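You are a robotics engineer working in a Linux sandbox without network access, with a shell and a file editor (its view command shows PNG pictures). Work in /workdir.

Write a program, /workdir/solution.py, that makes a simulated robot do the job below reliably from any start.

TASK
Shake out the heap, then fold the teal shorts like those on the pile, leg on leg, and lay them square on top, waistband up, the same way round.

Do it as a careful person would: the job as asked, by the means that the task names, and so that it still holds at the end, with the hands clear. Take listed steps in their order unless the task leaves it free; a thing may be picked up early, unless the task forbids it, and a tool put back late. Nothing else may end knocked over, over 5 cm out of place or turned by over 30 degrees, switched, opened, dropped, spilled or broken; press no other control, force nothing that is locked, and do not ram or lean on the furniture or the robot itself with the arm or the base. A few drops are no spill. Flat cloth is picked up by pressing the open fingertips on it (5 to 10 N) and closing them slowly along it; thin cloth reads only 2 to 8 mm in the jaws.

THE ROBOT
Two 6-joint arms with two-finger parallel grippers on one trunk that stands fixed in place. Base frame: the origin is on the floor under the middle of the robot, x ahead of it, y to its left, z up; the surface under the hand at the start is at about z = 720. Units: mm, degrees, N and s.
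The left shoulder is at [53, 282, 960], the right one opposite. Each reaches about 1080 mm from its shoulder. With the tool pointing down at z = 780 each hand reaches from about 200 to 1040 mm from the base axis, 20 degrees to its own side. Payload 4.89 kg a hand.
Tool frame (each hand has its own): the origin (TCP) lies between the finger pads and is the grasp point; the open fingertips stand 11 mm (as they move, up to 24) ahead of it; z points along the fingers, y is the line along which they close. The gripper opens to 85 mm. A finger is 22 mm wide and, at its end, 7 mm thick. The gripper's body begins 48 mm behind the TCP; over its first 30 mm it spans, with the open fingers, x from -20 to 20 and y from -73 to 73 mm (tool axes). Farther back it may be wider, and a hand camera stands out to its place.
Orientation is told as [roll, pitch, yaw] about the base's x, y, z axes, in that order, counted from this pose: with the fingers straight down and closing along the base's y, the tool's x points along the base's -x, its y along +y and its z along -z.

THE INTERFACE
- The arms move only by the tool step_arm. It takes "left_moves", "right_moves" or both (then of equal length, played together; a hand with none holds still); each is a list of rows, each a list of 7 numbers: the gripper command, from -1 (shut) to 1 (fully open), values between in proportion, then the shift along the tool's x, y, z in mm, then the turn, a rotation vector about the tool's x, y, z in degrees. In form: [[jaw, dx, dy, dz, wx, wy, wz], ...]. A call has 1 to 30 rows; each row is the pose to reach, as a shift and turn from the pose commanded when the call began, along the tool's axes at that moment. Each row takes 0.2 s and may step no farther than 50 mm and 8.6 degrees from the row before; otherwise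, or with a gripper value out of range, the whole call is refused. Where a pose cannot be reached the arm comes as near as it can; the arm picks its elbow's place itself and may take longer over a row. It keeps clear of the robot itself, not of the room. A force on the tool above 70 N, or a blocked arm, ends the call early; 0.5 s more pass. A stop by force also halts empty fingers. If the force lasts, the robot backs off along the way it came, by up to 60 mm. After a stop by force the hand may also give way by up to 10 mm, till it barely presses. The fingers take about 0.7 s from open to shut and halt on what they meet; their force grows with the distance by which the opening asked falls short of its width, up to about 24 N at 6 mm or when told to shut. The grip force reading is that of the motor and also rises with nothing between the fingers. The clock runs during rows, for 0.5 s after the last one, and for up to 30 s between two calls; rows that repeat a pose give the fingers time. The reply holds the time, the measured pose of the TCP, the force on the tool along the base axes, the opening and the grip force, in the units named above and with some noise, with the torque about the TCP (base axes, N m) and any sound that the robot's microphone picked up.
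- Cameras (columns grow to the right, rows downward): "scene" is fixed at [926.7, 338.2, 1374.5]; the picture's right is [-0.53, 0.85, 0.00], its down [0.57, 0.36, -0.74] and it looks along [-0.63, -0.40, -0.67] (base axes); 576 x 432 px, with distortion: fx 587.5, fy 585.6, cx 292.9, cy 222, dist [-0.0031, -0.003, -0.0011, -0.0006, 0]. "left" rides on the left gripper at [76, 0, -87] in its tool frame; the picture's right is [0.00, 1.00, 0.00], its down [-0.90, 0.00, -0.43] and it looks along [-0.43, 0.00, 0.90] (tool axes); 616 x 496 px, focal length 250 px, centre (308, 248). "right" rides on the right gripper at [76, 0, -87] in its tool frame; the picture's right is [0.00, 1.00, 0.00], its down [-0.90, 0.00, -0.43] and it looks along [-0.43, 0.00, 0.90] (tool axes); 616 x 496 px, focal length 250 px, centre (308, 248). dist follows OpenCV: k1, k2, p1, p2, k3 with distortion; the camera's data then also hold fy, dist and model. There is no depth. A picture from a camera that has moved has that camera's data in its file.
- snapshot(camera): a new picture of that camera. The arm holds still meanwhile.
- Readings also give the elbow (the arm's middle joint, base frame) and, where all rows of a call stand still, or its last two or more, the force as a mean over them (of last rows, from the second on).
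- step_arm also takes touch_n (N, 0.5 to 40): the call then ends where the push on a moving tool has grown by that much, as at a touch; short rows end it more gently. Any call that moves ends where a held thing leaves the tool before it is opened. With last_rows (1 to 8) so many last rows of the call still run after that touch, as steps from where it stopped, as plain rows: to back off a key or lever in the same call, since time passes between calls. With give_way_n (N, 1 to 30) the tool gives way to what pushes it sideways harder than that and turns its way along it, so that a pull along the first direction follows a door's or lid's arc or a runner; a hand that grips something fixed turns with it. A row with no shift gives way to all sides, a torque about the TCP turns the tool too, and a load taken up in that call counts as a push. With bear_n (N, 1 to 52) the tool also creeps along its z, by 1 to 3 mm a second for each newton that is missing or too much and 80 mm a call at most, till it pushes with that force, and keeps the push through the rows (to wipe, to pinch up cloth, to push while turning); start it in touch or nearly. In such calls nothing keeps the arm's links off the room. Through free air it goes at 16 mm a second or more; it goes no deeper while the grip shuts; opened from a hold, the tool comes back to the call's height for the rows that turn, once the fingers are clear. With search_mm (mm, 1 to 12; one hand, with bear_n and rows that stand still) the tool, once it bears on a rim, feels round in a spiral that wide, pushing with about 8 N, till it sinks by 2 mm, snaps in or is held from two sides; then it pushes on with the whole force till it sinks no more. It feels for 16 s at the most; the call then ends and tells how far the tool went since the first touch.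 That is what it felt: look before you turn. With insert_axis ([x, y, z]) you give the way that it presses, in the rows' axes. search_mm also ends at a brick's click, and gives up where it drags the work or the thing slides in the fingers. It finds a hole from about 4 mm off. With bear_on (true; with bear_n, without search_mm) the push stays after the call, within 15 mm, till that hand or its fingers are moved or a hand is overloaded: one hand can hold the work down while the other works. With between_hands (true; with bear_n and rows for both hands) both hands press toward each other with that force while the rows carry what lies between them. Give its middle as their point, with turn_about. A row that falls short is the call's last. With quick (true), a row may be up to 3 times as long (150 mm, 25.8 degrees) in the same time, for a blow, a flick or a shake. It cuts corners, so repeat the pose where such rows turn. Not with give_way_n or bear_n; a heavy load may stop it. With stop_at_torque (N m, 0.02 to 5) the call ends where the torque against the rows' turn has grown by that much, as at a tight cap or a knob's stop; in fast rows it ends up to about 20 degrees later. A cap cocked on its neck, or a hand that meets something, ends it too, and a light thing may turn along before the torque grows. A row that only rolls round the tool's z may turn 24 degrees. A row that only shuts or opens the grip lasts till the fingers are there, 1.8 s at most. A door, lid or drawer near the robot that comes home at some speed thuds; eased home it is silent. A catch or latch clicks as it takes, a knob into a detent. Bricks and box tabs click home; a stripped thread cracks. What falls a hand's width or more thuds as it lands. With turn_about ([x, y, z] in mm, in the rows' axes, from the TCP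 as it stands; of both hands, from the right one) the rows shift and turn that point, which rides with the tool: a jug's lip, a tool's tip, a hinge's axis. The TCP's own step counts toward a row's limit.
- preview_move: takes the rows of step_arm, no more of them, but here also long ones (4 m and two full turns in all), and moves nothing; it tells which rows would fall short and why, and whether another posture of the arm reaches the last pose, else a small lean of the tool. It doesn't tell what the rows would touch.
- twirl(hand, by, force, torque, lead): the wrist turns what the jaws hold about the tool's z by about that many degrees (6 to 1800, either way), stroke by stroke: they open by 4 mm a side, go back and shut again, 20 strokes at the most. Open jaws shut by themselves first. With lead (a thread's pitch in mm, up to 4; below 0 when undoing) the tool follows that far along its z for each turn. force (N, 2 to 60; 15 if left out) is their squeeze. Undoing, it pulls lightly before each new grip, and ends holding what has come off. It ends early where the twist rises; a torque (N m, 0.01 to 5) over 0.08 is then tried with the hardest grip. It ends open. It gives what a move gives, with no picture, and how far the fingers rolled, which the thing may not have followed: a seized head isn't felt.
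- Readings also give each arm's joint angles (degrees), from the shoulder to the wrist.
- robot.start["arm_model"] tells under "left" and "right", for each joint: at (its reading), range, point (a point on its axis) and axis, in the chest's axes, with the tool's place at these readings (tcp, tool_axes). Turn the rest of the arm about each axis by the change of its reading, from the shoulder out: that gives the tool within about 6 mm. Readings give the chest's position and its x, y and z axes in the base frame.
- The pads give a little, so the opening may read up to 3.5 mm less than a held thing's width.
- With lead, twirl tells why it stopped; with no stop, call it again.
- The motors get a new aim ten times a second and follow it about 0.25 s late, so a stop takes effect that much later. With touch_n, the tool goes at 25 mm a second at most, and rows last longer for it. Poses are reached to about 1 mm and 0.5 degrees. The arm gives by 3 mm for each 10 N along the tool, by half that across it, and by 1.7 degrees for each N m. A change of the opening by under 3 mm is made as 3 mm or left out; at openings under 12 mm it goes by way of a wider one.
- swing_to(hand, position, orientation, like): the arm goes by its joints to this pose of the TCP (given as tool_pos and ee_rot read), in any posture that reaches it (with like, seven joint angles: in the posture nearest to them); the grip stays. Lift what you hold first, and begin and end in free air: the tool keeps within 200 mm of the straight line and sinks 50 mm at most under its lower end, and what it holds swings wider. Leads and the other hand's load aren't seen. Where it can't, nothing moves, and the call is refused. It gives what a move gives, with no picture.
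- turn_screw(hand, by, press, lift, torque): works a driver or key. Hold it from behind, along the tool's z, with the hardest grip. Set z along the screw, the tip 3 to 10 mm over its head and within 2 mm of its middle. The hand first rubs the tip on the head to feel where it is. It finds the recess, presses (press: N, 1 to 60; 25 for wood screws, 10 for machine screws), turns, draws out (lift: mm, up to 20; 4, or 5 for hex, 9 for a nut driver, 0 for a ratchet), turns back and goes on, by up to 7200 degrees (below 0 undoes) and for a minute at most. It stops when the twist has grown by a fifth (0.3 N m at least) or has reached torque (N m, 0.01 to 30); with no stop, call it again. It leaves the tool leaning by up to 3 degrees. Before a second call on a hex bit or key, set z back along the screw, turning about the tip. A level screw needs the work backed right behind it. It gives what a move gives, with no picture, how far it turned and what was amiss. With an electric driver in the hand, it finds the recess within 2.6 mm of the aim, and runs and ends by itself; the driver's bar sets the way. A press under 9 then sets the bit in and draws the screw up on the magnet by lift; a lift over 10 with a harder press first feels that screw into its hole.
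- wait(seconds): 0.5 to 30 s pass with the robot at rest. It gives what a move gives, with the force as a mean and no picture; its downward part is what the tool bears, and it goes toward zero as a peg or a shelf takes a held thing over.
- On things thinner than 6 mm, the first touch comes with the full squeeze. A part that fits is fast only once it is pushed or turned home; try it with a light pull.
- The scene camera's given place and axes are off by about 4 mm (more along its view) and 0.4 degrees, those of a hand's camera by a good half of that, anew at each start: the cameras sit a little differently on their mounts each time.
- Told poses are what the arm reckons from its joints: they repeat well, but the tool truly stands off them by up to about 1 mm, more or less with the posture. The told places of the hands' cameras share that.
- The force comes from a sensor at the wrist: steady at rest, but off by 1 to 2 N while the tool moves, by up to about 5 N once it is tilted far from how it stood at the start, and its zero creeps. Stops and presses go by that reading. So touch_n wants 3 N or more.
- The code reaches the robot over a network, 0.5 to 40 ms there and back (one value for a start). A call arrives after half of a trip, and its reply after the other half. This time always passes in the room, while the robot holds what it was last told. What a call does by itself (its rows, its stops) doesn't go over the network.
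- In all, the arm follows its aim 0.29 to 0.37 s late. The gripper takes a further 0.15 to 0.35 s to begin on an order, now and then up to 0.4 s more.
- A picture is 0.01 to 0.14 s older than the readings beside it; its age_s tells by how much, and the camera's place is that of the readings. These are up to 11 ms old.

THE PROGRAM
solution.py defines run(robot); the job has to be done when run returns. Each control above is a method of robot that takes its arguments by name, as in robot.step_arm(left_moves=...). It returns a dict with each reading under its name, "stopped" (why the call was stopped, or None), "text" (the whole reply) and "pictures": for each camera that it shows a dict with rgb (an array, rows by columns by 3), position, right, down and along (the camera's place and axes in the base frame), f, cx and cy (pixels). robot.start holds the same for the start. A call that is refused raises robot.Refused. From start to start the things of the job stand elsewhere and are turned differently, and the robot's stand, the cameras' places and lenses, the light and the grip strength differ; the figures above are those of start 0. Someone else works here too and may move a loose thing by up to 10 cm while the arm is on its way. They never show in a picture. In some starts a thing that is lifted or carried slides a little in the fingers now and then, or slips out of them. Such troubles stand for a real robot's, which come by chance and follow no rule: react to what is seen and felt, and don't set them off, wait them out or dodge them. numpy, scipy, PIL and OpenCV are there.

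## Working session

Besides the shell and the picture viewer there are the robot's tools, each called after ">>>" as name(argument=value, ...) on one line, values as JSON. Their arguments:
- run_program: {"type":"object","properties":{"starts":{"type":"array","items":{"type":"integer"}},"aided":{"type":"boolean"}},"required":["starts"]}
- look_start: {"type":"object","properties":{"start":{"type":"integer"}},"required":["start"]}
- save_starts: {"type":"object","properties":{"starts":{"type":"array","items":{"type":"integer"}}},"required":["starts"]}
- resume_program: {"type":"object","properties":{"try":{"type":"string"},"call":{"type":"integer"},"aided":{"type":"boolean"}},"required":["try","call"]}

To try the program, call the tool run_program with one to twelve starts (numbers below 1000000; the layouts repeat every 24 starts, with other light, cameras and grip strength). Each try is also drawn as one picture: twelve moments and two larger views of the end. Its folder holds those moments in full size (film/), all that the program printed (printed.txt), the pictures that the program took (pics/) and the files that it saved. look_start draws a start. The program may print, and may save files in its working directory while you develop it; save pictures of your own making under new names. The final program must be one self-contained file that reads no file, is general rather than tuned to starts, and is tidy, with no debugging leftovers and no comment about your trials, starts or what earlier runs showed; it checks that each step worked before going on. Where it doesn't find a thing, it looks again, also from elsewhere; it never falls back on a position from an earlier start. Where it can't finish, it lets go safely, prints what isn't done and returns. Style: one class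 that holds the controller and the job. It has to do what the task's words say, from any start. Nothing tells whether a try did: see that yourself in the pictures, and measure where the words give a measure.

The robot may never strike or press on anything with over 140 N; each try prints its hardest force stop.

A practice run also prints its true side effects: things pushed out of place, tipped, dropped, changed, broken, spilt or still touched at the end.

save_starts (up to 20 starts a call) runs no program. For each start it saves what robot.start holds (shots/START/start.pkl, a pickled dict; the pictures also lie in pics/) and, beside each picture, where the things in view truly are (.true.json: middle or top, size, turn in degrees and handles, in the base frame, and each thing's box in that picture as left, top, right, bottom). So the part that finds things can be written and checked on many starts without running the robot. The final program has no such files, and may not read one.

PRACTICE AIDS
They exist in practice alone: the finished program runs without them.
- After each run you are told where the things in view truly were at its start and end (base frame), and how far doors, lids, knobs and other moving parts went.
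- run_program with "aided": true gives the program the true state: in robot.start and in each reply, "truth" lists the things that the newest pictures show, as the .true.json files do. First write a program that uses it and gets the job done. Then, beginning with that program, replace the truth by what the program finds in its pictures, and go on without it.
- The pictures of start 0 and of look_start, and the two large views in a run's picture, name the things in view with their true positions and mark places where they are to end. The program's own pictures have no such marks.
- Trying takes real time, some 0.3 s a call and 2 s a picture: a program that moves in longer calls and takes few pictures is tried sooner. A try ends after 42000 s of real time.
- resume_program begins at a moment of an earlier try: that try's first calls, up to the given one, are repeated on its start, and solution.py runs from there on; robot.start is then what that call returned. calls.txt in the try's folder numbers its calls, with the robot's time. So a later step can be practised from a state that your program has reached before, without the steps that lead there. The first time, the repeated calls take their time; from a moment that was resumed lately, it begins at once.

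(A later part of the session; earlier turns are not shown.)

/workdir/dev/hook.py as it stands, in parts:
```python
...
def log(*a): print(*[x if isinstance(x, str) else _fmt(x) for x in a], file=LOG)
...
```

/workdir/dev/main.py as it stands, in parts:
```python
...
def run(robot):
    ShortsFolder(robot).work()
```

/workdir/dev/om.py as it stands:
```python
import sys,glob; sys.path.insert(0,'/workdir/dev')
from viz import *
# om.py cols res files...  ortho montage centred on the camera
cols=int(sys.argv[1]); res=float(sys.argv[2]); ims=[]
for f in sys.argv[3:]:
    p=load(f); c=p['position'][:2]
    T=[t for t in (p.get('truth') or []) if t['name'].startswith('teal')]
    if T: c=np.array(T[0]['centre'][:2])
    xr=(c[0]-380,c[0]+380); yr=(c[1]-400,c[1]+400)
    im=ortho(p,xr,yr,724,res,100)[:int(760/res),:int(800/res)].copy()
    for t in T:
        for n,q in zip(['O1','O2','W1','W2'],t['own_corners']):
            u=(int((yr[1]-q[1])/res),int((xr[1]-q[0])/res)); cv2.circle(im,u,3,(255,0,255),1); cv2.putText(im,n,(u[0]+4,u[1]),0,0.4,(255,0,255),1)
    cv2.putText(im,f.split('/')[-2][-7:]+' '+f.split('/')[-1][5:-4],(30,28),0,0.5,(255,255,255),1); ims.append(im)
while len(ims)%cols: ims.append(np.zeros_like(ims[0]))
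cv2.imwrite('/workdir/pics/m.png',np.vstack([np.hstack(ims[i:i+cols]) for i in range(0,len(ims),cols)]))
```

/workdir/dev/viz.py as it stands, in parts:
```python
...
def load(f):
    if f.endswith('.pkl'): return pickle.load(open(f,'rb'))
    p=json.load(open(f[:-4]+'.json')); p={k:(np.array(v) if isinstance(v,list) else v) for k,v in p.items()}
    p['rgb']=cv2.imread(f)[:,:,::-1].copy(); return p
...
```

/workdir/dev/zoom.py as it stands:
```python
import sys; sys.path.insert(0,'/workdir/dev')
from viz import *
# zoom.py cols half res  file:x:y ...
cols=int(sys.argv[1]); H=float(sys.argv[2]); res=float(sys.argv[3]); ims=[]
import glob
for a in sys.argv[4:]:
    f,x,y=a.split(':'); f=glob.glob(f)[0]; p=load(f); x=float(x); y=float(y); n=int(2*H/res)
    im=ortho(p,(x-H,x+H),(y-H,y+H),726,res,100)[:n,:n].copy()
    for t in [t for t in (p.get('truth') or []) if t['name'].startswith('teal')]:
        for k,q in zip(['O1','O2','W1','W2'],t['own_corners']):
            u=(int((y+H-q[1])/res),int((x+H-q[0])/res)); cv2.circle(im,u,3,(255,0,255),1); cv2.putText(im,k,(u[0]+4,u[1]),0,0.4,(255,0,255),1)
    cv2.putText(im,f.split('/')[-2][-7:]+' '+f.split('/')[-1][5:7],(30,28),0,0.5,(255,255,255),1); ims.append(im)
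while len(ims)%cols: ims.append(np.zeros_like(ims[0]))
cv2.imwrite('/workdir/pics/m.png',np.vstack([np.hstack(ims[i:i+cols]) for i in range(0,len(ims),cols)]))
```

>>> run_program(starts=[1,2,4,5,6,7,8,9,11,14,15,16], aided=true)

```text
start 1: the program ran to its end; ended at 190 s after 81 calls; force stops 0; side effects: none; picture: runs/020_start1/film.png
truly, at the start (base frame, mm): teal shorts middle [766.0, -14.0, 752.0], its own corners (two of the hem, then the upper outer ends) [[776.0, 34.0, 721.0], [665.0, 25.0, 721.0], [648.0, -89.0, 725.0], [786.0, -112.0, 723.0]], the middle of its top edge [687.0, -39.0, 721.0], 18% lying open; folded grey shorts middle [599.0, -413.0, 744.0], turned -98.0 degrees; folded blue shorts middle [588.0, -410.0, 728.0], turned -99.0 degrees
truly, at the end (base frame, mm): teal shorts middle [748.0, 74.0, 732.0], its own corners (two of the hem, then the upper outer ends) [[471.0, -140.0, 726.0], [924.0, 263.0, 721.0], [744.0, 25.0, 731.0], [945.0, -70.0, 729.0]], the middle of its top edge [830.0, -29.0, 725.0], 56% lying open; folded grey shorts middle [599.0, -413.0, 744.0], turned -98.0 degrees; folded blue shorts middle [588.0, -410.0, 728.0], turned -99.0 degrees
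solution.py:182: RuntimeWarning: Mean of empty slice.
  angle = heading(point - cloth[distance < 60].mean(0))
  ret = um.true_divide(
EXC zero-size array to reduction operation maximum which has no identity

start 2: the program ran to its end; ended at 197 s after 79 calls; force stops 0; side effects: none; picture: runs/020_start2/film.png
truly, at the start (base frame, mm): teal shorts middle [632.0, 52.0, 752.0], its own corners (two of the hem, then the upper outer ends) [[652.0, 97.0, 721.0], [541.0, 110.0, 721.0], [502.0, 1.0, 725.0], [633.0, -48.0, 723.0]], the middle of its top edge [550.0, 43.0, 721.0], 18% lying open; folded grey shorts middle [473.0, -381.0, 744.0], turned -81.0 degrees; folded blue shorts middle [464.0, -381.0, 728.0], turned -82.0 degrees
truly, at the end (base frame, mm): teal shorts middle [723.0, 145.0, 724.0], its own corners (two of the hem, then the upper outer ends) [[496.0, 390.0, 734.0], [509.0, -142.0, 744.0], [953.0, -37.0, 733.0], [940.0, 319.0, 726.0]], the middle of its top edge [959.0, 151.0, 722.0], 91% lying open; folded grey shorts middle [473.0, -381.0, 744.0], turned -81.0 degrees; folded blue shorts middle [464.0, -381.0, 728.0], turned -82.0 degrees

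start 4: the program ran to its end; ended at 164 s after 65 calls; force stops 1, the hardest at 107 N; side effects: wj shorts is still touched; picture: runs/020_start4/film.png
truly, at the start (base frame, mm): teal shorts middle [577.0, 4.0, 752.0], its own corners (two of the hem, then the upper outer ends) [[582.0, 53.0, 721.0], [473.0, 32.0, 721.0], [469.0, -84.0, 725.0], [608.0, -91.0, 723.0]], the middle of its top edge [502.0, -30.0, 721.0], 18% lying open; folded grey shorts middle [309.0, -432.0, 744.0], turned -89.0 degrees; folded blue shorts middle [298.0, -438.0, 728.0], turned -90.0 degrees
truly, at the end (base frame, mm): teal shorts middle [672.0, 76.0, 728.0], its own corners (two of the hem, then the upper outer ends) [[461.0, 358.0, 736.0], [434.0, -214.0, 729.0], [877.0, -92.0, 765.0], [875.0, 237.0, 773.0]], the middle of its top edge [891.0, 64.0, 728.0], 86% lying open
EXC stopped in row 23 (right hand): the force on the tool passed its limit at 107 N (the readings are fr

start 5: the program ran to its end; ended at 159 s after 62 calls; force stops 1, the hardest at 236 N; side effects: wj shorts is still touched; picture: runs/020_start5/film.png
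truly, at the start (base frame, mm): teal shorts middle [551.0, -5.0, 752.0], its own corners (two of the hem, then the upper outer ends) [[552.0, 45.0, 721.0], [445.0, 16.0, 721.0], [448.0, -99.0, 725.0], [588.0, -98.0, 723.0]], the middle of its top edge [478.0, -43.0, 721.0], 18% lying open; folded grey shorts middle [339.0, -402.0, 744.0], turned -93.0 degrees; folded blue shorts middle [327.0, -405.0, 728.0], turned -95.0 degrees
truly, at the end (base frame, mm): teal shorts middle [687.0, 126.0, 727.0], its own corners (two of the hem, then the upper outer ends) [[440.0, -137.0, 734.0], [503.0, 410.0, 724.0], [887.0, 285.0, 764.0], [884.0, -70.0, 756.0]], the middle of its top edge [905.0, 107.0, 756.0], 86% lying open
EXC stopped in row 21 (right hand): the force on the tool passed its limit at 236 N (the readings are fr

start 6: the program ran to its end; ended at 190 s after 76 calls; force stops 0; side effects: wj shorts is still touched; picture: runs/020_start6/film.png
truly, at the start (base frame, mm): teal shorts middle [668.0, 41.0, 752.0], its own corners (two of the hem, then the upper outer ends) [[695.0, 82.0, 721.0], [588.0, 115.0, 721.0], [531.0, 14.0, 725.0], [651.0, -58.0, 723.0]], the middle of its top edge [585.0, 46.0, 721.0], 18% lying open; folded grey shorts middle [501.0, -356.0, 744.0], turned -79.0 degrees; folded blue shorts middle [493.0, -355.0, 728.0], turned -80.0 degrees
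truly, at the end (base frame, mm): teal shorts middle [667.0, 214.0, 744.0], its own corners (two of the hem, then the upper outer ends) [[647.0, 154.0, 726.0], [613.0, 23.0, 729.0], [679.0, 293.0, 721.0], [486.0, 310.0, 789.0]], the middle of its top edge [611.0, 369.0, 734.0], 25% lying open; folded blue shorts middle [493.0, -355.0, 728.0], turned -80.0 degrees; folded grey shorts middle [501.0, -356.0, 744.0], turned -79.0 degrees
EXC stopped in row 24 (right hand): the held thing left the tool; the commanded pose is now the measured

start 7: the program ran to its end; ended at 216 s after 90 calls; force stops 0; side effects: none; picture: runs/020_start7/film.png
truly, at the start (base frame, mm): teal shorts middle [567.0, -66.0, 752.0], its own corners (two of the hem, then the upper outer ends) [[585.0, -20.0, 721.0], [474.0, -10.0, 721.0], [438.0, -120.0, 725.0], [570.0, -166.0, 723.0]], the middle of its top edge [485.0, -77.0, 721.0], 18% lying open; folded grey shorts middle [373.0, -434.0, 744.0], turned -88.0 degrees; folded blue shorts middle [363.0, -438.0, 728.0], turned -89.0 degrees
truly, at the end (base frame, mm): teal shorts middle [726.0, 78.0, 724.0], its own corners (two of the hem, then the upper outer ends) [[543.0, 315.0, 721.0], [513.0, -221.0, 740.0], [957.0, -96.0, 735.0], [950.0, 247.0, 735.0]], the middle of its top edge [960.0, 81.0, 722.0], 91% lying open; folded grey shorts middle [373.0, -434.0, 744.0], turned -88.0 degrees; folded blue shorts middle [363.0, -438.0, 728.0], turned -89.0 degrees

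start 8: the program ran to its end; ended at 107 s after 43 calls; force stops 1, the hardest at 104 N; side effects: wj shorts is still touched; picture: runs/020_start8/film.png
truly, at the start (base frame, mm): teal shorts middle [562.0, 11.0, 752.0], its own corners (two of the hem, then the upper outer ends) [[571.0, 59.0, 721.0], [460.0, 48.0, 721.0], [445.0, -67.0, 725.0], [584.0, -87.0, 723.0]], the middle of its top edge [483.0, -16.0, 721.0], 18% lying open; folded grey shorts middle [366.0, -404.0, 744.0], turned -91.0 degrees; folded blue shorts middle [355.0, -410.0, 728.0], turned -92.0 degrees
truly, at the end (base frame, mm): teal shorts middle [675.0, 103.0, 727.0], its own corners (two of the hem, then the upper outer ends) [[455.0, 362.0, 727.0], [445.0, -178.0, 733.0], [880.0, -65.0, 769.0], [880.0, 260.0, 768.0]], the middle of its top edge [900.0, 107.0, 729.0], 86% lying open
EXC stopped in row 23 (right hand): the force on the tool passed its limit at 104 N (the readings are fr

start 9: the program ran to its end; ended at 185 s after 69 calls; force stops 1, the hardest at 589 N; side effects: none; picture: runs/020_start9/film.png
truly, at the start (base frame, mm): teal shorts middle [534.0, -93.0, 752.0], its own corners (two of the hem, then the upper outer ends) [[554.0, -47.0, 721.0], [443.0, -34.0, 721.0], [404.0, -143.0, 725.0], [535.0, -192.0, 723.0]], the middle of its top edge [452.0, -102.0, 721.0], 18% lying open; folded grey shorts middle [417.0, -421.0, 744.0], turned -101.0 degrees; folded blue shorts middle [409.0, -416.0, 728.0], turned -102.0 degrees
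truly, at the end (base frame, mm): teal shorts middle [718.0, 91.0, 725.0], its own corners (two of the hem, then the upper outer ends) [[502.0, -129.0, 722.0], [537.0, 245.0, 728.0], [948.0, 274.0, 726.0], [946.0, -84.0, 733.0]], the middle of its top edge [953.0, 85.0, 722.0], 86% lying open
EXC stopped in row 16 (right hand): the force on the tool passed its limit at 589 N (the readings are fr

start 11: the program ran to its end; ended at 192 s after 79 calls; force stops 0; side effects: none; picture: runs/020_start11/film.png
truly, at the start (base frame, mm): teal shorts middle [621.0, -25.0, 752.0], its own corners (two of the hem, then the upper outer ends) [[630.0, 23.0, 721.0], [519.0, 11.0, 721.0], [505.0, -104.0, 725.0], [644.0, -123.0, 723.0]], the middle of its top edge [543.0, -53.0, 721.0], 18% lying open; folded grey shorts middle [393.0, -359.0, 744.0], turned -90.0 degrees; folded blue shorts middle [382.0, -365.0, 728.0], turned -91.0 degrees
truly, at the end (base frame, mm): teal shorts middle [717.0, 135.0, 724.0], its own corners (two of the hem, then the upper outer ends) [[478.0, 428.0, 721.0], [502.0, -157.0, 733.0], [950.0, -40.0, 737.0], [944.0, 318.0, 734.0]], the middle of its top edge [952.0, 137.0, 721.0], 92% lying open; folded grey shorts middle [393.0, -359.0, 744.0], turned -90.0 degrees; folded blue shorts middle [382.0, -365.0, 728.0], turned -91.0 degrees

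start 14: the program ran to its end; ended at 237 s after 97 calls; force stops 0; side effects: wj shorts is still touched; picture: runs/020_start14/film.png
truly, at the start (base frame, mm): teal shorts middle [665.0, 143.0, 752.0], its own corners (two of the hem, then the upper outer ends) [[682.0, 190.0, 721.0], [570.0, 195.0, 721.0], [539.0, 84.0, 725.0], [673.0, 43.0, 723.0]], the middle of its top edge [584.0, 128.0, 721.0], 18% lying open; folded grey shorts middle [447.0, -318.0, 744.0], turned -86.0 degrees; folded blue shorts middle [437.0, -321.0, 728.0], turned -87.0 degrees
truly, at the end (base frame, mm): teal shorts middle [586.0, 263.0, 1099.0], its own corners (two of the hem, then the upper outer ends) [[578.0, 39.0, 1334.0], [597.0, 211.0, 721.0], [494.0, 366.0, 1032.0], [603.0, 363.0, 1336.0]], the middle of its top edge [547.0, 328.0, 1194.0], 17% lying open
EXC time cap

start 15: the program ran to its end; ended at 225 s after 90 calls; force stops 0; side effects: none; picture: runs/020_start15/film.png
truly, at the start (base frame, mm): teal shorts middle [680.0, -34.0, 752.0], its own corners (two of the hem, then the upper outer ends) [[680.0, 16.0, 721.0], [573.0, -16.0, 721.0], [580.0, -132.0, 725.0], [720.0, -126.0, 723.0]], the middle of its top edge [608.0, -75.0, 721.0], 18% lying open; folded grey shorts middle [447.0, -411.0, 744.0], turned -99.0 degrees; folded blue shorts middle [438.0, -406.0, 728.0], turned -100.0 degrees
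truly, at the end (base frame, mm): teal shorts middle [708.0, 112.0, 724.0], its own corners (two of the hem, then the upper outer ends) [[480.0, 390.0, 721.0], [482.0, -176.0, 732.0], [941.0, -64.0, 728.0], [942.0, 293.0, 734.0]], the middle of its top edge [943.0, 113.0, 724.0], 92% lying open; folded grey shorts middle [447.0, -411.0, 744.0], turned -99.0 degrees; folded blue shorts middle [438.0, -406.0, 728.0], turned -100.0 degrees

start 16: the program ran to its end; ended at 163 s after 68 calls; force stops 0; side effects: none; picture: runs/020_start16/film.png
truly, at the start (base frame, mm): teal shorts middle [685.0, 86.0, 752.0], its own corners (two of the hem, then the upper outer ends) [[681.0, 136.0, 721.0], [577.0, 94.0, 721.0], [595.0, -20.0, 725.0], [733.0, -1.0, 723.0]], the middle of its top edge [617.0, 39.0, 721.0], 19% lying open; folded grey shorts middle [439.0, -367.0, 744.0], turned -85.0 degrees; folded blue shorts middle [429.0, -369.0, 728.0], turned -86.0 degrees
truly, at the end (base frame, mm): teal shorts middle [726.0, 155.0, 726.0], its own corners (two of the hem, then the upper outer ends) [[562.0, 395.0, 721.0], [583.0, -106.0, 722.0], [949.0, -29.0, 735.0], [950.0, 331.0, 742.0]], the middle of its top edge [953.0, 160.0, 724.0], 85% lying open; folded grey shorts middle [439.0, -367.0, 744.0], turned -85.0 degrees; folded blue shorts middle [429.0, -369.0, 728.0], turned -86.0 degrees
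```

```bash
cd /workdir && cat > dev/dig.py <<'P'
import re,glob,sys
V={}
for d in sorted(glob.glob(f'runs/{sys.argv[1]}_*')):
    out=[]; snap=None; v=None
    for l in open(d+'/log.txt'):
        m=re.match(r'  snap (\d+) t=(\d+)',l)
        if m: snap=int(m.group(1)); t=m.group(2)
        for k,n in ((' shake_out (','SO'),(' take_both_legs (','B'),(' lay_by_waist (','W'),(' draw_leg_in (','IN'),(' pull_hems (','P'),(' fold_leg_on_leg (','FOLD'),(' lay_on_pile (','PILE'),(' let_go (','|')):
            if k in l: out.append(n)
        if l.startswith('VARIANT'): v=l[8:-1]; out.append('<'+v+'>')
        m=re.match(r'  fit (\w+) .*, ([\d.]+)\)',l)
        if m: out.append(f'{m.group(1)[:2]}[{snap-1}:{m.group(2)}]'); V.setdefault(v,[]).append(f'{d}/snap_{snap-1:02d}_*')
        if 'find_waist' in l and '-> None' in l: out.append(f'({snap-1})')
        m=re.match(r'[\d.-]+ (\w+) RAISED (.*)',l)
        if m and (not out or not out[-1].startswith('!')): out.append('!'+m.group(1)+':'+m.group(2)[:45])
    print(d[9:],' '.join(out),'t',t)
open('/tmp/variants.txt','w').write(' '.join(x for v in sorted(V,key=str) for x in V[v])); print({v:len(x) for v,x in sorted(V.items(),key=str)})
P
python3 dev/dig.py 020; python3 dev/om.py 6 2.9 $(cat /tmp/variants.txt)
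```

```text
start1 SO (8) B (10) B (12) B <top shake> (16) FL[16:297] !take_both_legs:zero-size array to reduction operation maximu t 189
start11 SO (8) B <top shake> FL[12:17] B <side low> FL[16:19] t 191
start14 SO (8) B (10) B (12) B (14) B (16) B (18) !lay_by_ends:time cap t 222
start15 SO (8) B (10) B <top low> FL[14:16] B <side shake> FL[18:18] t 224
start16 SO <top shake> FL[10:89] B <side low> FL[14:83] t 162
start2 SO (8) B <top shake> FL[12:23] B <side low> FL[16:33] t 197
start4 SO (8) B (10) B <side shake> t 142
start5 SO (9) B <top low> t 140
start6 SO (8) B (10) B (12) B (14) !lay_by_ends:stopped in row 24 (right hand): the held thin t 170
start7 SO (8) B (10) B <top low> FL[14:19] B <side shake> FL[18:47] t 215
start8 SO <side shake> t 86
start9 SO (8) B (10) B <side low> FL[14:89] !pinch_tips:stopped in row 16 (right hand): the force on  t 180
{'side low': 4, 'side shake': 2, 'top low': 2, 'top shake': 4}
```

View /workdir/pics/m.png

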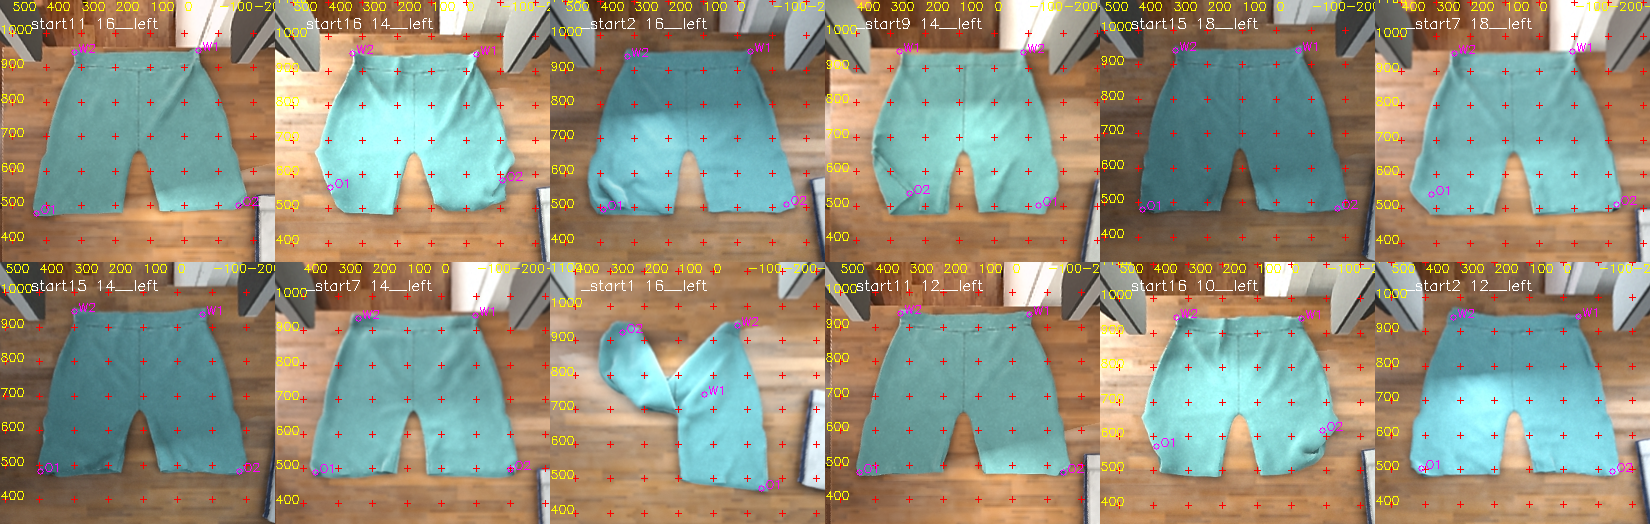

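```bash
cd /workdir && for s in 4 5 8 9; do grep -B3 "!!" runs/020_start$s/log.txt | cut -c1-260 | tail -4; grep STATE runs/020_start$s/log.txt | cut -c1-90; ls runs/020_start$s/film | tail -3 | tr '\n' ' '; ls runs/020_start$s/pics | tail -2 | tr '\n' ' '; echo; done
```

```text
VARIANT side shake
  bear l [759, 236, 747] F[0, -14, 8] w8.3 r [740, -97, 748] F[1, 14, 7] w4.5
153.4-156.1 shake ((left, right), 2) -> None w (7.70, 4.00)
  !!  stopped in row 23 (right hand): the force on the tool passed its limit at 107 N (the readings are from after the stop); the commanded pose is now the measured one
  STATE {'near': 160.0, 'far': 899.0, 'left_edge': 526.3513513513514, 'pile': ([175.7, -28
09_130s.png 10_147s.png 11_164s.png 080_right.json 080_right.png 
140.3-140.3 find_waist (<(40951, 2)>) -> ([768, 95], -0.17, {left:[769, 275], right:[768, -84]})
VARIANT top low
  bear l [761, 258, 747] F[-1, 0, 9] w4.0 r [759, -67, 748] F[-2, 1, 7] w9.6
  !!  stopped in row 21 (right hand): the force on the tool passed its limit at 236 N (the readings are from after the stop); the commanded pose is now the measured one
  STATE {'near': 160.0, 'far': 911.0, 'left_edge': 523.8792184724689, 'pile': ([213.5, -24
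09_127s.png 10_144s.png 11_159s.png 078_right.json 078_right.png 
VARIANT side shake
  bear l [779, 252, 747] F[0, -10, 8] w6.0 r [770, -79, 748] F[0, 8, 8] w7.5
97.5-99.7 shake ((left, right), 2) -> None w (4.40, 6.50)
  !!  stopped in row 23 (right hand): the force on the tool passed its limit at 104 N (the readings are from after the stop); the commanded pose is now the measured one
  STATE {'near': 160.0, 'far': 911.0, 'left_edge': 524.0805369127517, 'pile': ([233.6, -25
09_94s.png 10_100s.png 11_107s.png 050_right.json 050_right.png 
180.7-180.7 find_waist (<(50542, 2)>) -> ([946, 91], 2.49, {left:[938, 264], right:[953, -81]})
  fit FLAT ([942, 95], 0.53, 89)
180.7-180.7 legs_apart (<(50542, 2)>) -> False
  !! pinch_tips stopped in row 16 (right hand): the force on the tool passed its limit at 589 N (the readings are from after the stop); the commanded pose is now the measured one
  STATE {'near': 160.0, 'far': 963.0, 'left_edge': 477.7225225225225, 'pile': ([312.2, -24
09_141s.png 10_168s.png 11_185s.png 092_right.json 092_right.png 
```

```bash
cd /workdir && python3 - <<'P'
import sys,glob; sys.path.insert(0,'dev')
from viz import *
ims=[]
for s in (5,9):
    f=cv2.imread(f'runs/020_start{s}/film.png'); ims.append(cv2.resize(f[600:],None,fx=.8,fy=.8,interpolation=cv2.INTER_AREA))
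    p=load(sorted(glob.glob(f'runs/020_start{s}/snap_*left*'))[-1]); r=cv2.resize(p['rgb'][:,:,::-1],(398,320)); ims[-1]=np.hstack([ims[-1],r])
cv2.imwrite('pics/m.png',np.vstack(ims))
P
```

```text
(no output)
```

View /workdir/pics/m.png

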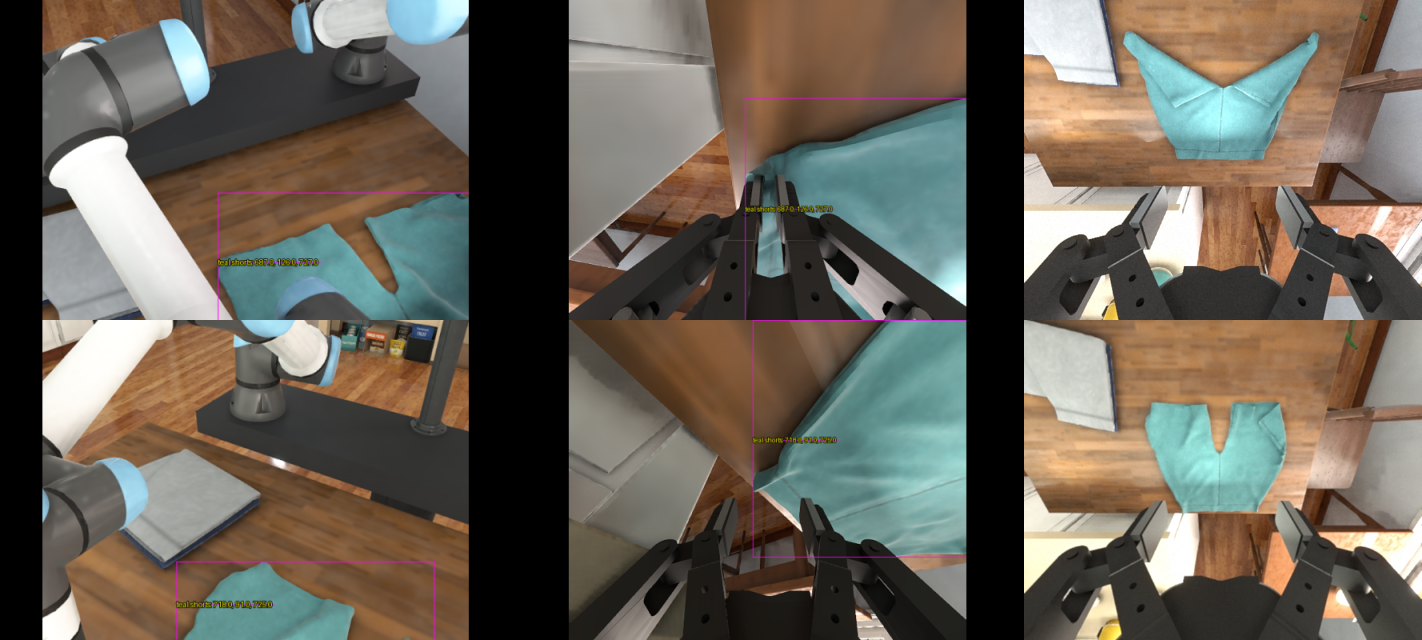

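```bash
cd /workdir && python3 - <<'P'
import sys,glob; sys.path.insert(0,'dev')
from viz import *
ims=[]
for s in (5,9,15):
    row=[]
    for f in (sorted(glob.glob(f'runs/020_start{s}/snap_01*'))[0],sorted(glob.glob(f'runs/020_start{s}/snap_04*'))[0],sorted(glob.glob(f'runs/020_start{s}/snap_*left*'))[-1]):
        p=load(f); row.append(cv2.resize(p['rgb'][:,:,::-1],None,fx=.7,fy=.7,interpolation=cv2.INTER_AREA)); print(s,f[-22:],np.round(p['position']),np.round(p['along'],2))
    ims.append(np.hstack(row))
cv2.imwrite('pics/m.png',np.vstack(ims))
P
tail -3 runs/020_start9/calls.txt; cat runs/020_start9/pics/092_right.json | head -c 500; echo; cat runs/020_start5/pics/078_right.json | head -c 400
```

```text
5 nap_01_survey_left.pkl [ 539.  380. 1340.] [-0.   -0.43 -0.9 ]
5 ap_04_survey_right.pkl [ 513. -330. 1318.] [ 0.43 -0.   -0.9 ]
5 art5/snap_11__left.pkl [ 485.  105. 1356.] [ 0.42  0.   -0.91]
9 nap_01_survey_left.pkl [ 538.  325. 1341.] [ 0.   -0.43 -0.9 ]
9 ap_04_survey_right.pkl [ 512. -384. 1319.] [ 0.43  0.   -0.9 ]
9 art9/snap_14__left.pkl [ 483.  102. 1355.] [ 0.43  0.01 -0.9 ]
15 nap_01_survey_left.pkl [ 539.  380. 1340.] [-0.   -0.43 -0.9 ]
15 ap_04_survey_right.pkl [ 512. -330. 1319.] [ 0.43 -0.   -0.9 ]
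15 rt15/snap_18__left.pkl [ 485.  105. 1357.] [ 0.42  0.01 -0.91]
67 180.7 s snapshot
68 180.7 s snapshot
69 184.6 s step_arm
{"position": [370.7, -409.7, 1223.5], "right": [0.0022, 0.9999, -0.0147], "down": [0.9053, 0.0044, 0.4249], "along": [0.4249, -0.0142, -0.9051], "f": 249.8, "cx": 308.0, "cy": 248.0, "age_s": 0.098}
{"position": [293.4, -394.3, 1216.3], "right": [0.006, 1.0, 0.0002], "down": [0.903, -0.0055, 0.4297], "along": [0.4296, -0.0023, -0.903], "f": 249.8, "cx": 308.0, "cy": 248.0, "age_s": 0.04}
```

View /workdir/pics/m.png

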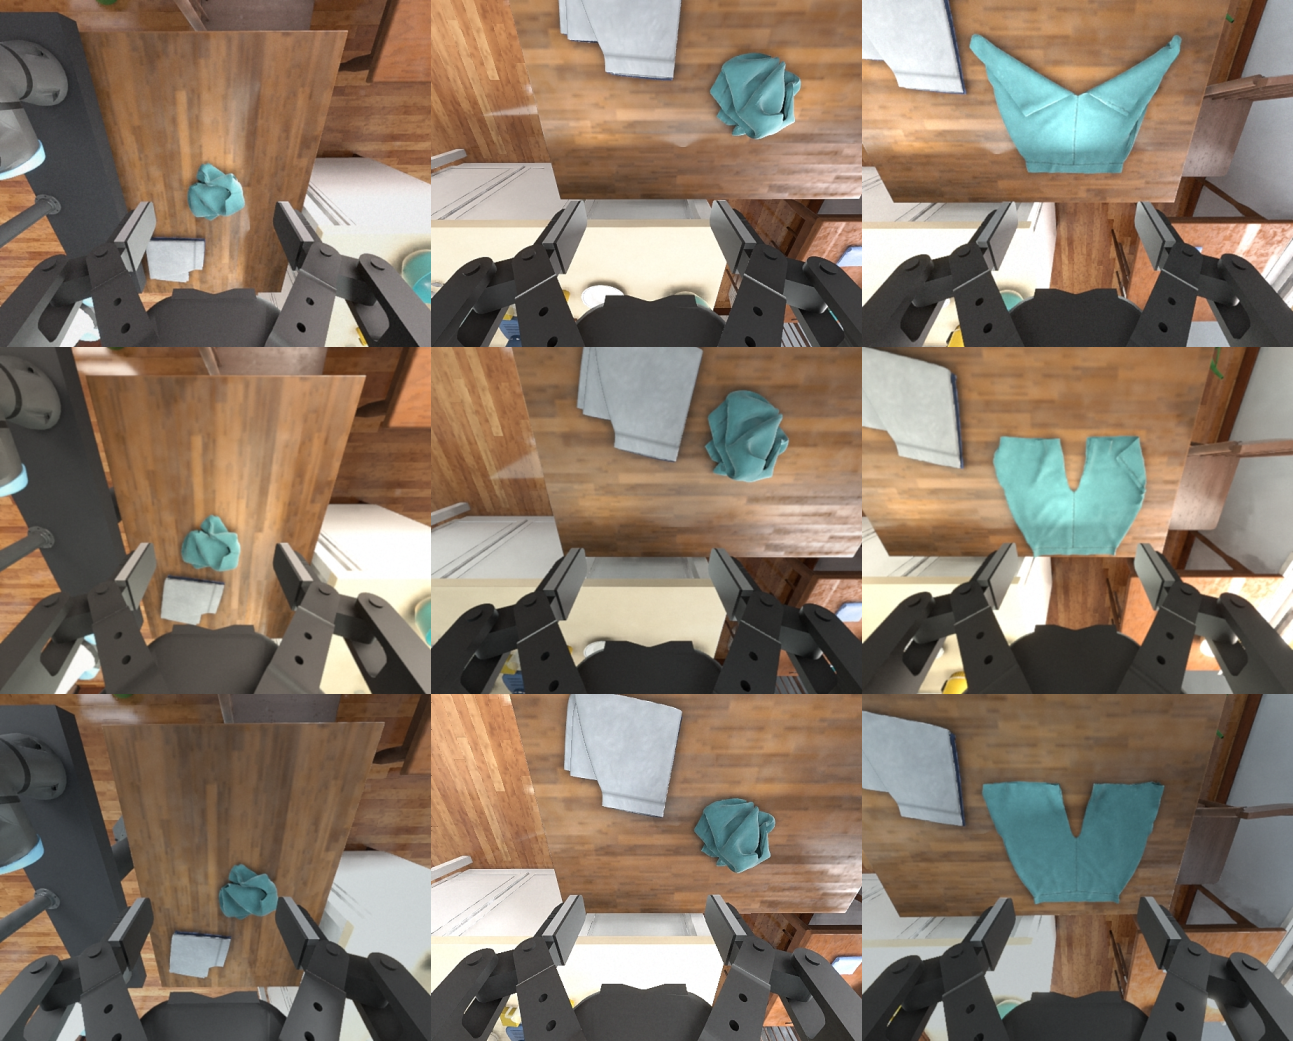

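```bash
cd /workdir && f() { s=$1; shift; for n in "$@"; do ls runs/020_start$s/snap_${n}_*; done; }; python3 dev/om.py 7 3.2 $(f 14 08 10 12 14 16; f 11 08; f 2 08;  f 1 08 10 12 14; f 4 08 10; f 5 09; f 6 08 10 12 14; f 15 08 10; f 16 08; f 7 08 10; f 9 08 10 12; f 8 08; f 16 12)
```

```text
(no output)
```

View /workdir/pics/m.png

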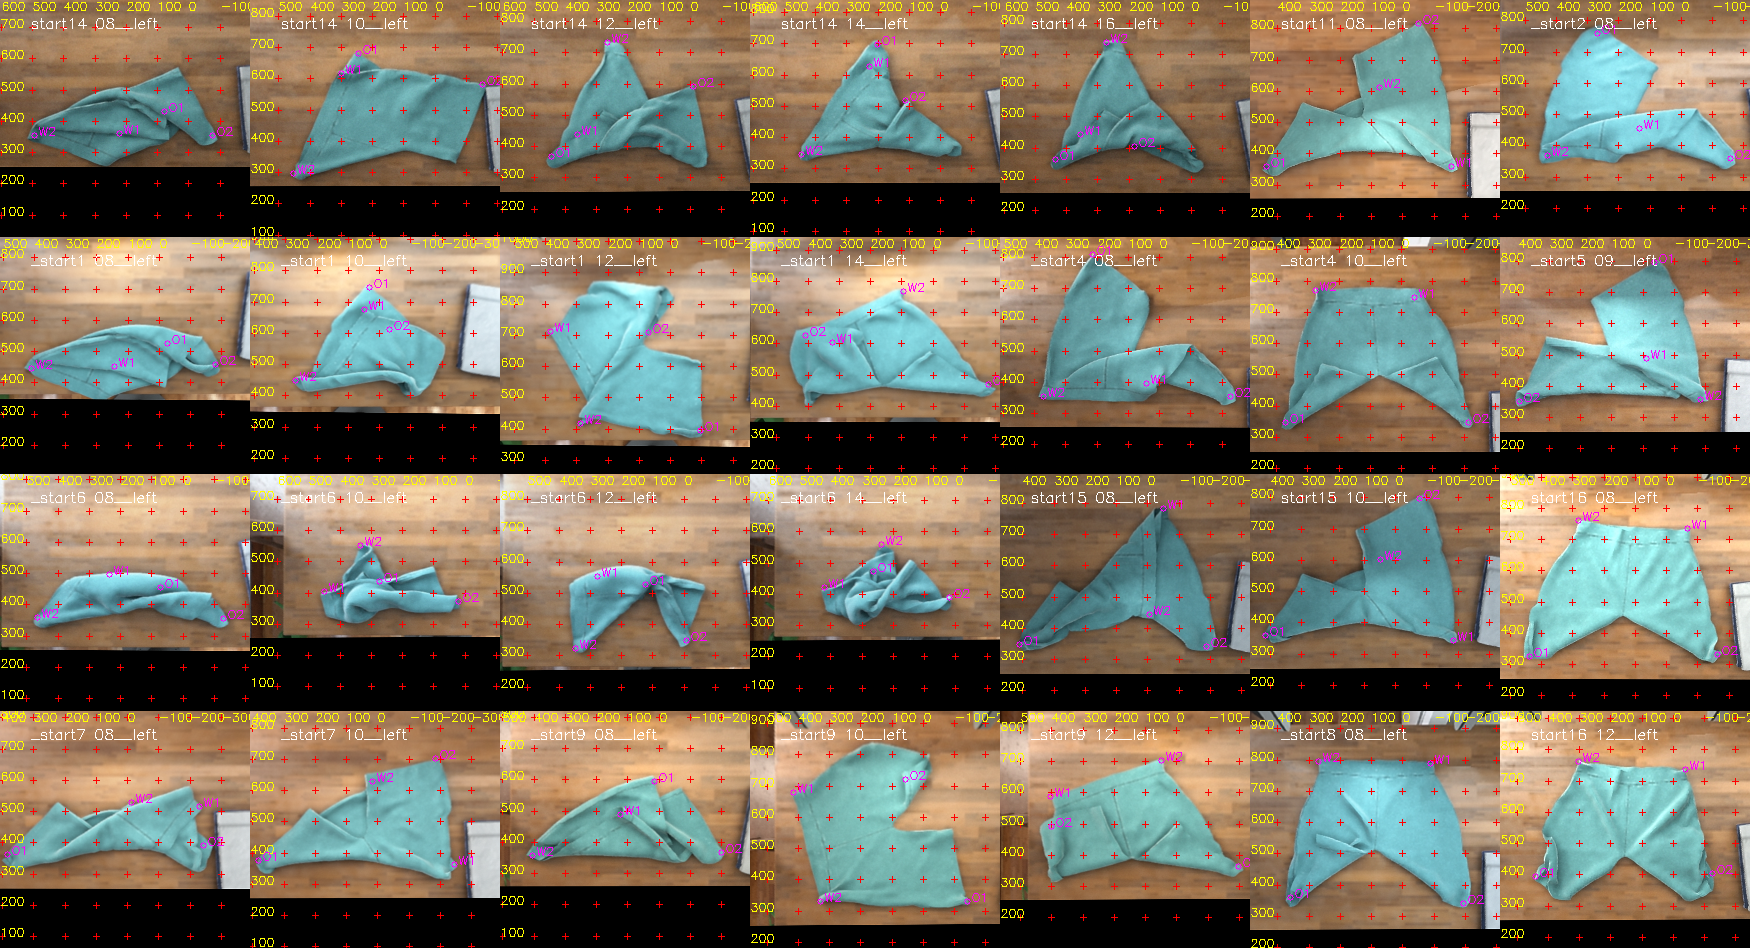

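```bash
cd /workdir && grep -E "bear|far_tip|snap (6|7|8|10|12|14) |pick_up" runs/020_start16/log.txt | cut -c1-150; python3 - <<'P'
import sys,glob,subprocess; sys.path.insert(0,'dev')
from viz import *
a=[]
for k in (0,1):
    for n in (6,7,8,10,12,14):
        f=glob.glob(f'runs/020_start16/snap_{n:02d}_*')[0]; q=[t for t in load(f)['truth'] if t['name'].startswith('teal')][0]['own_corners'][k]
        a.append(f'{f}:{q[0]:.0f}:{q[1]:.0f}')
subprocess.run(['python3','dev/zoom.py','6','130','0.95']+a)
P
```

```text
5.2-15.0 pick_up (left, [682, 79]) -> None w (3.90, 85)
  snap 6 t=32.0 truth [[596, 195, 724], [592, 398, 773], [657, 370, 745], [716, 232, 739]] 0.25 922.0
29.2-32.0 far_tip (left) -> ([596, 193], -93)
  bear l [597, 203, 747] F[0, 1, 8] w3.2
  snap 7 t=60.1 truth [[666, 490, 887], [591, -76, 721], [698, -110, 725], [760, 166, 722]] 0.51 899.0
57.1-60.1 far_tip (left) -> ([575, -118], -115)
  bear r [580, -108, 748] F[2, 2, 7] w3.7
  snap 8 t=85.3 truth [[325, 439, 732], [332, -163, 724], [735, -68, 732], [760, 281, 737]] 0.76 761.0
  bear l [748, 258, 748] F[-2, -1, 9] w3.7 r [722, -51, 746] F[-1, 1, 6] w3.7
  snap 10 t=113.1 truth [[570, 393, 722], [618, -90, 723], [942, -28, 730], [945, 333, 729]] 0.85 758.0
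  bear l [506, 370, 746] F[2, -2, 7] w2.8 r [552, -77, 749] F[2, 0, 8] w2.3
  snap 12 t=138.3 truth [[395, 441, 730], [404, -124, 722], [736, -38, 731], [764, 303, 738]] 0.73 766.0
  bear l [738, 292, 747] F[0, -9, 8] w4.8 r [714, -23, 746] F[1, 10, 9] w3.9
  snap 14 t=162.8 truth [[562, 395, 721], [583, -106, 722], [949, -29, 735], [950, 331, 742]] 0.85 754.0
```

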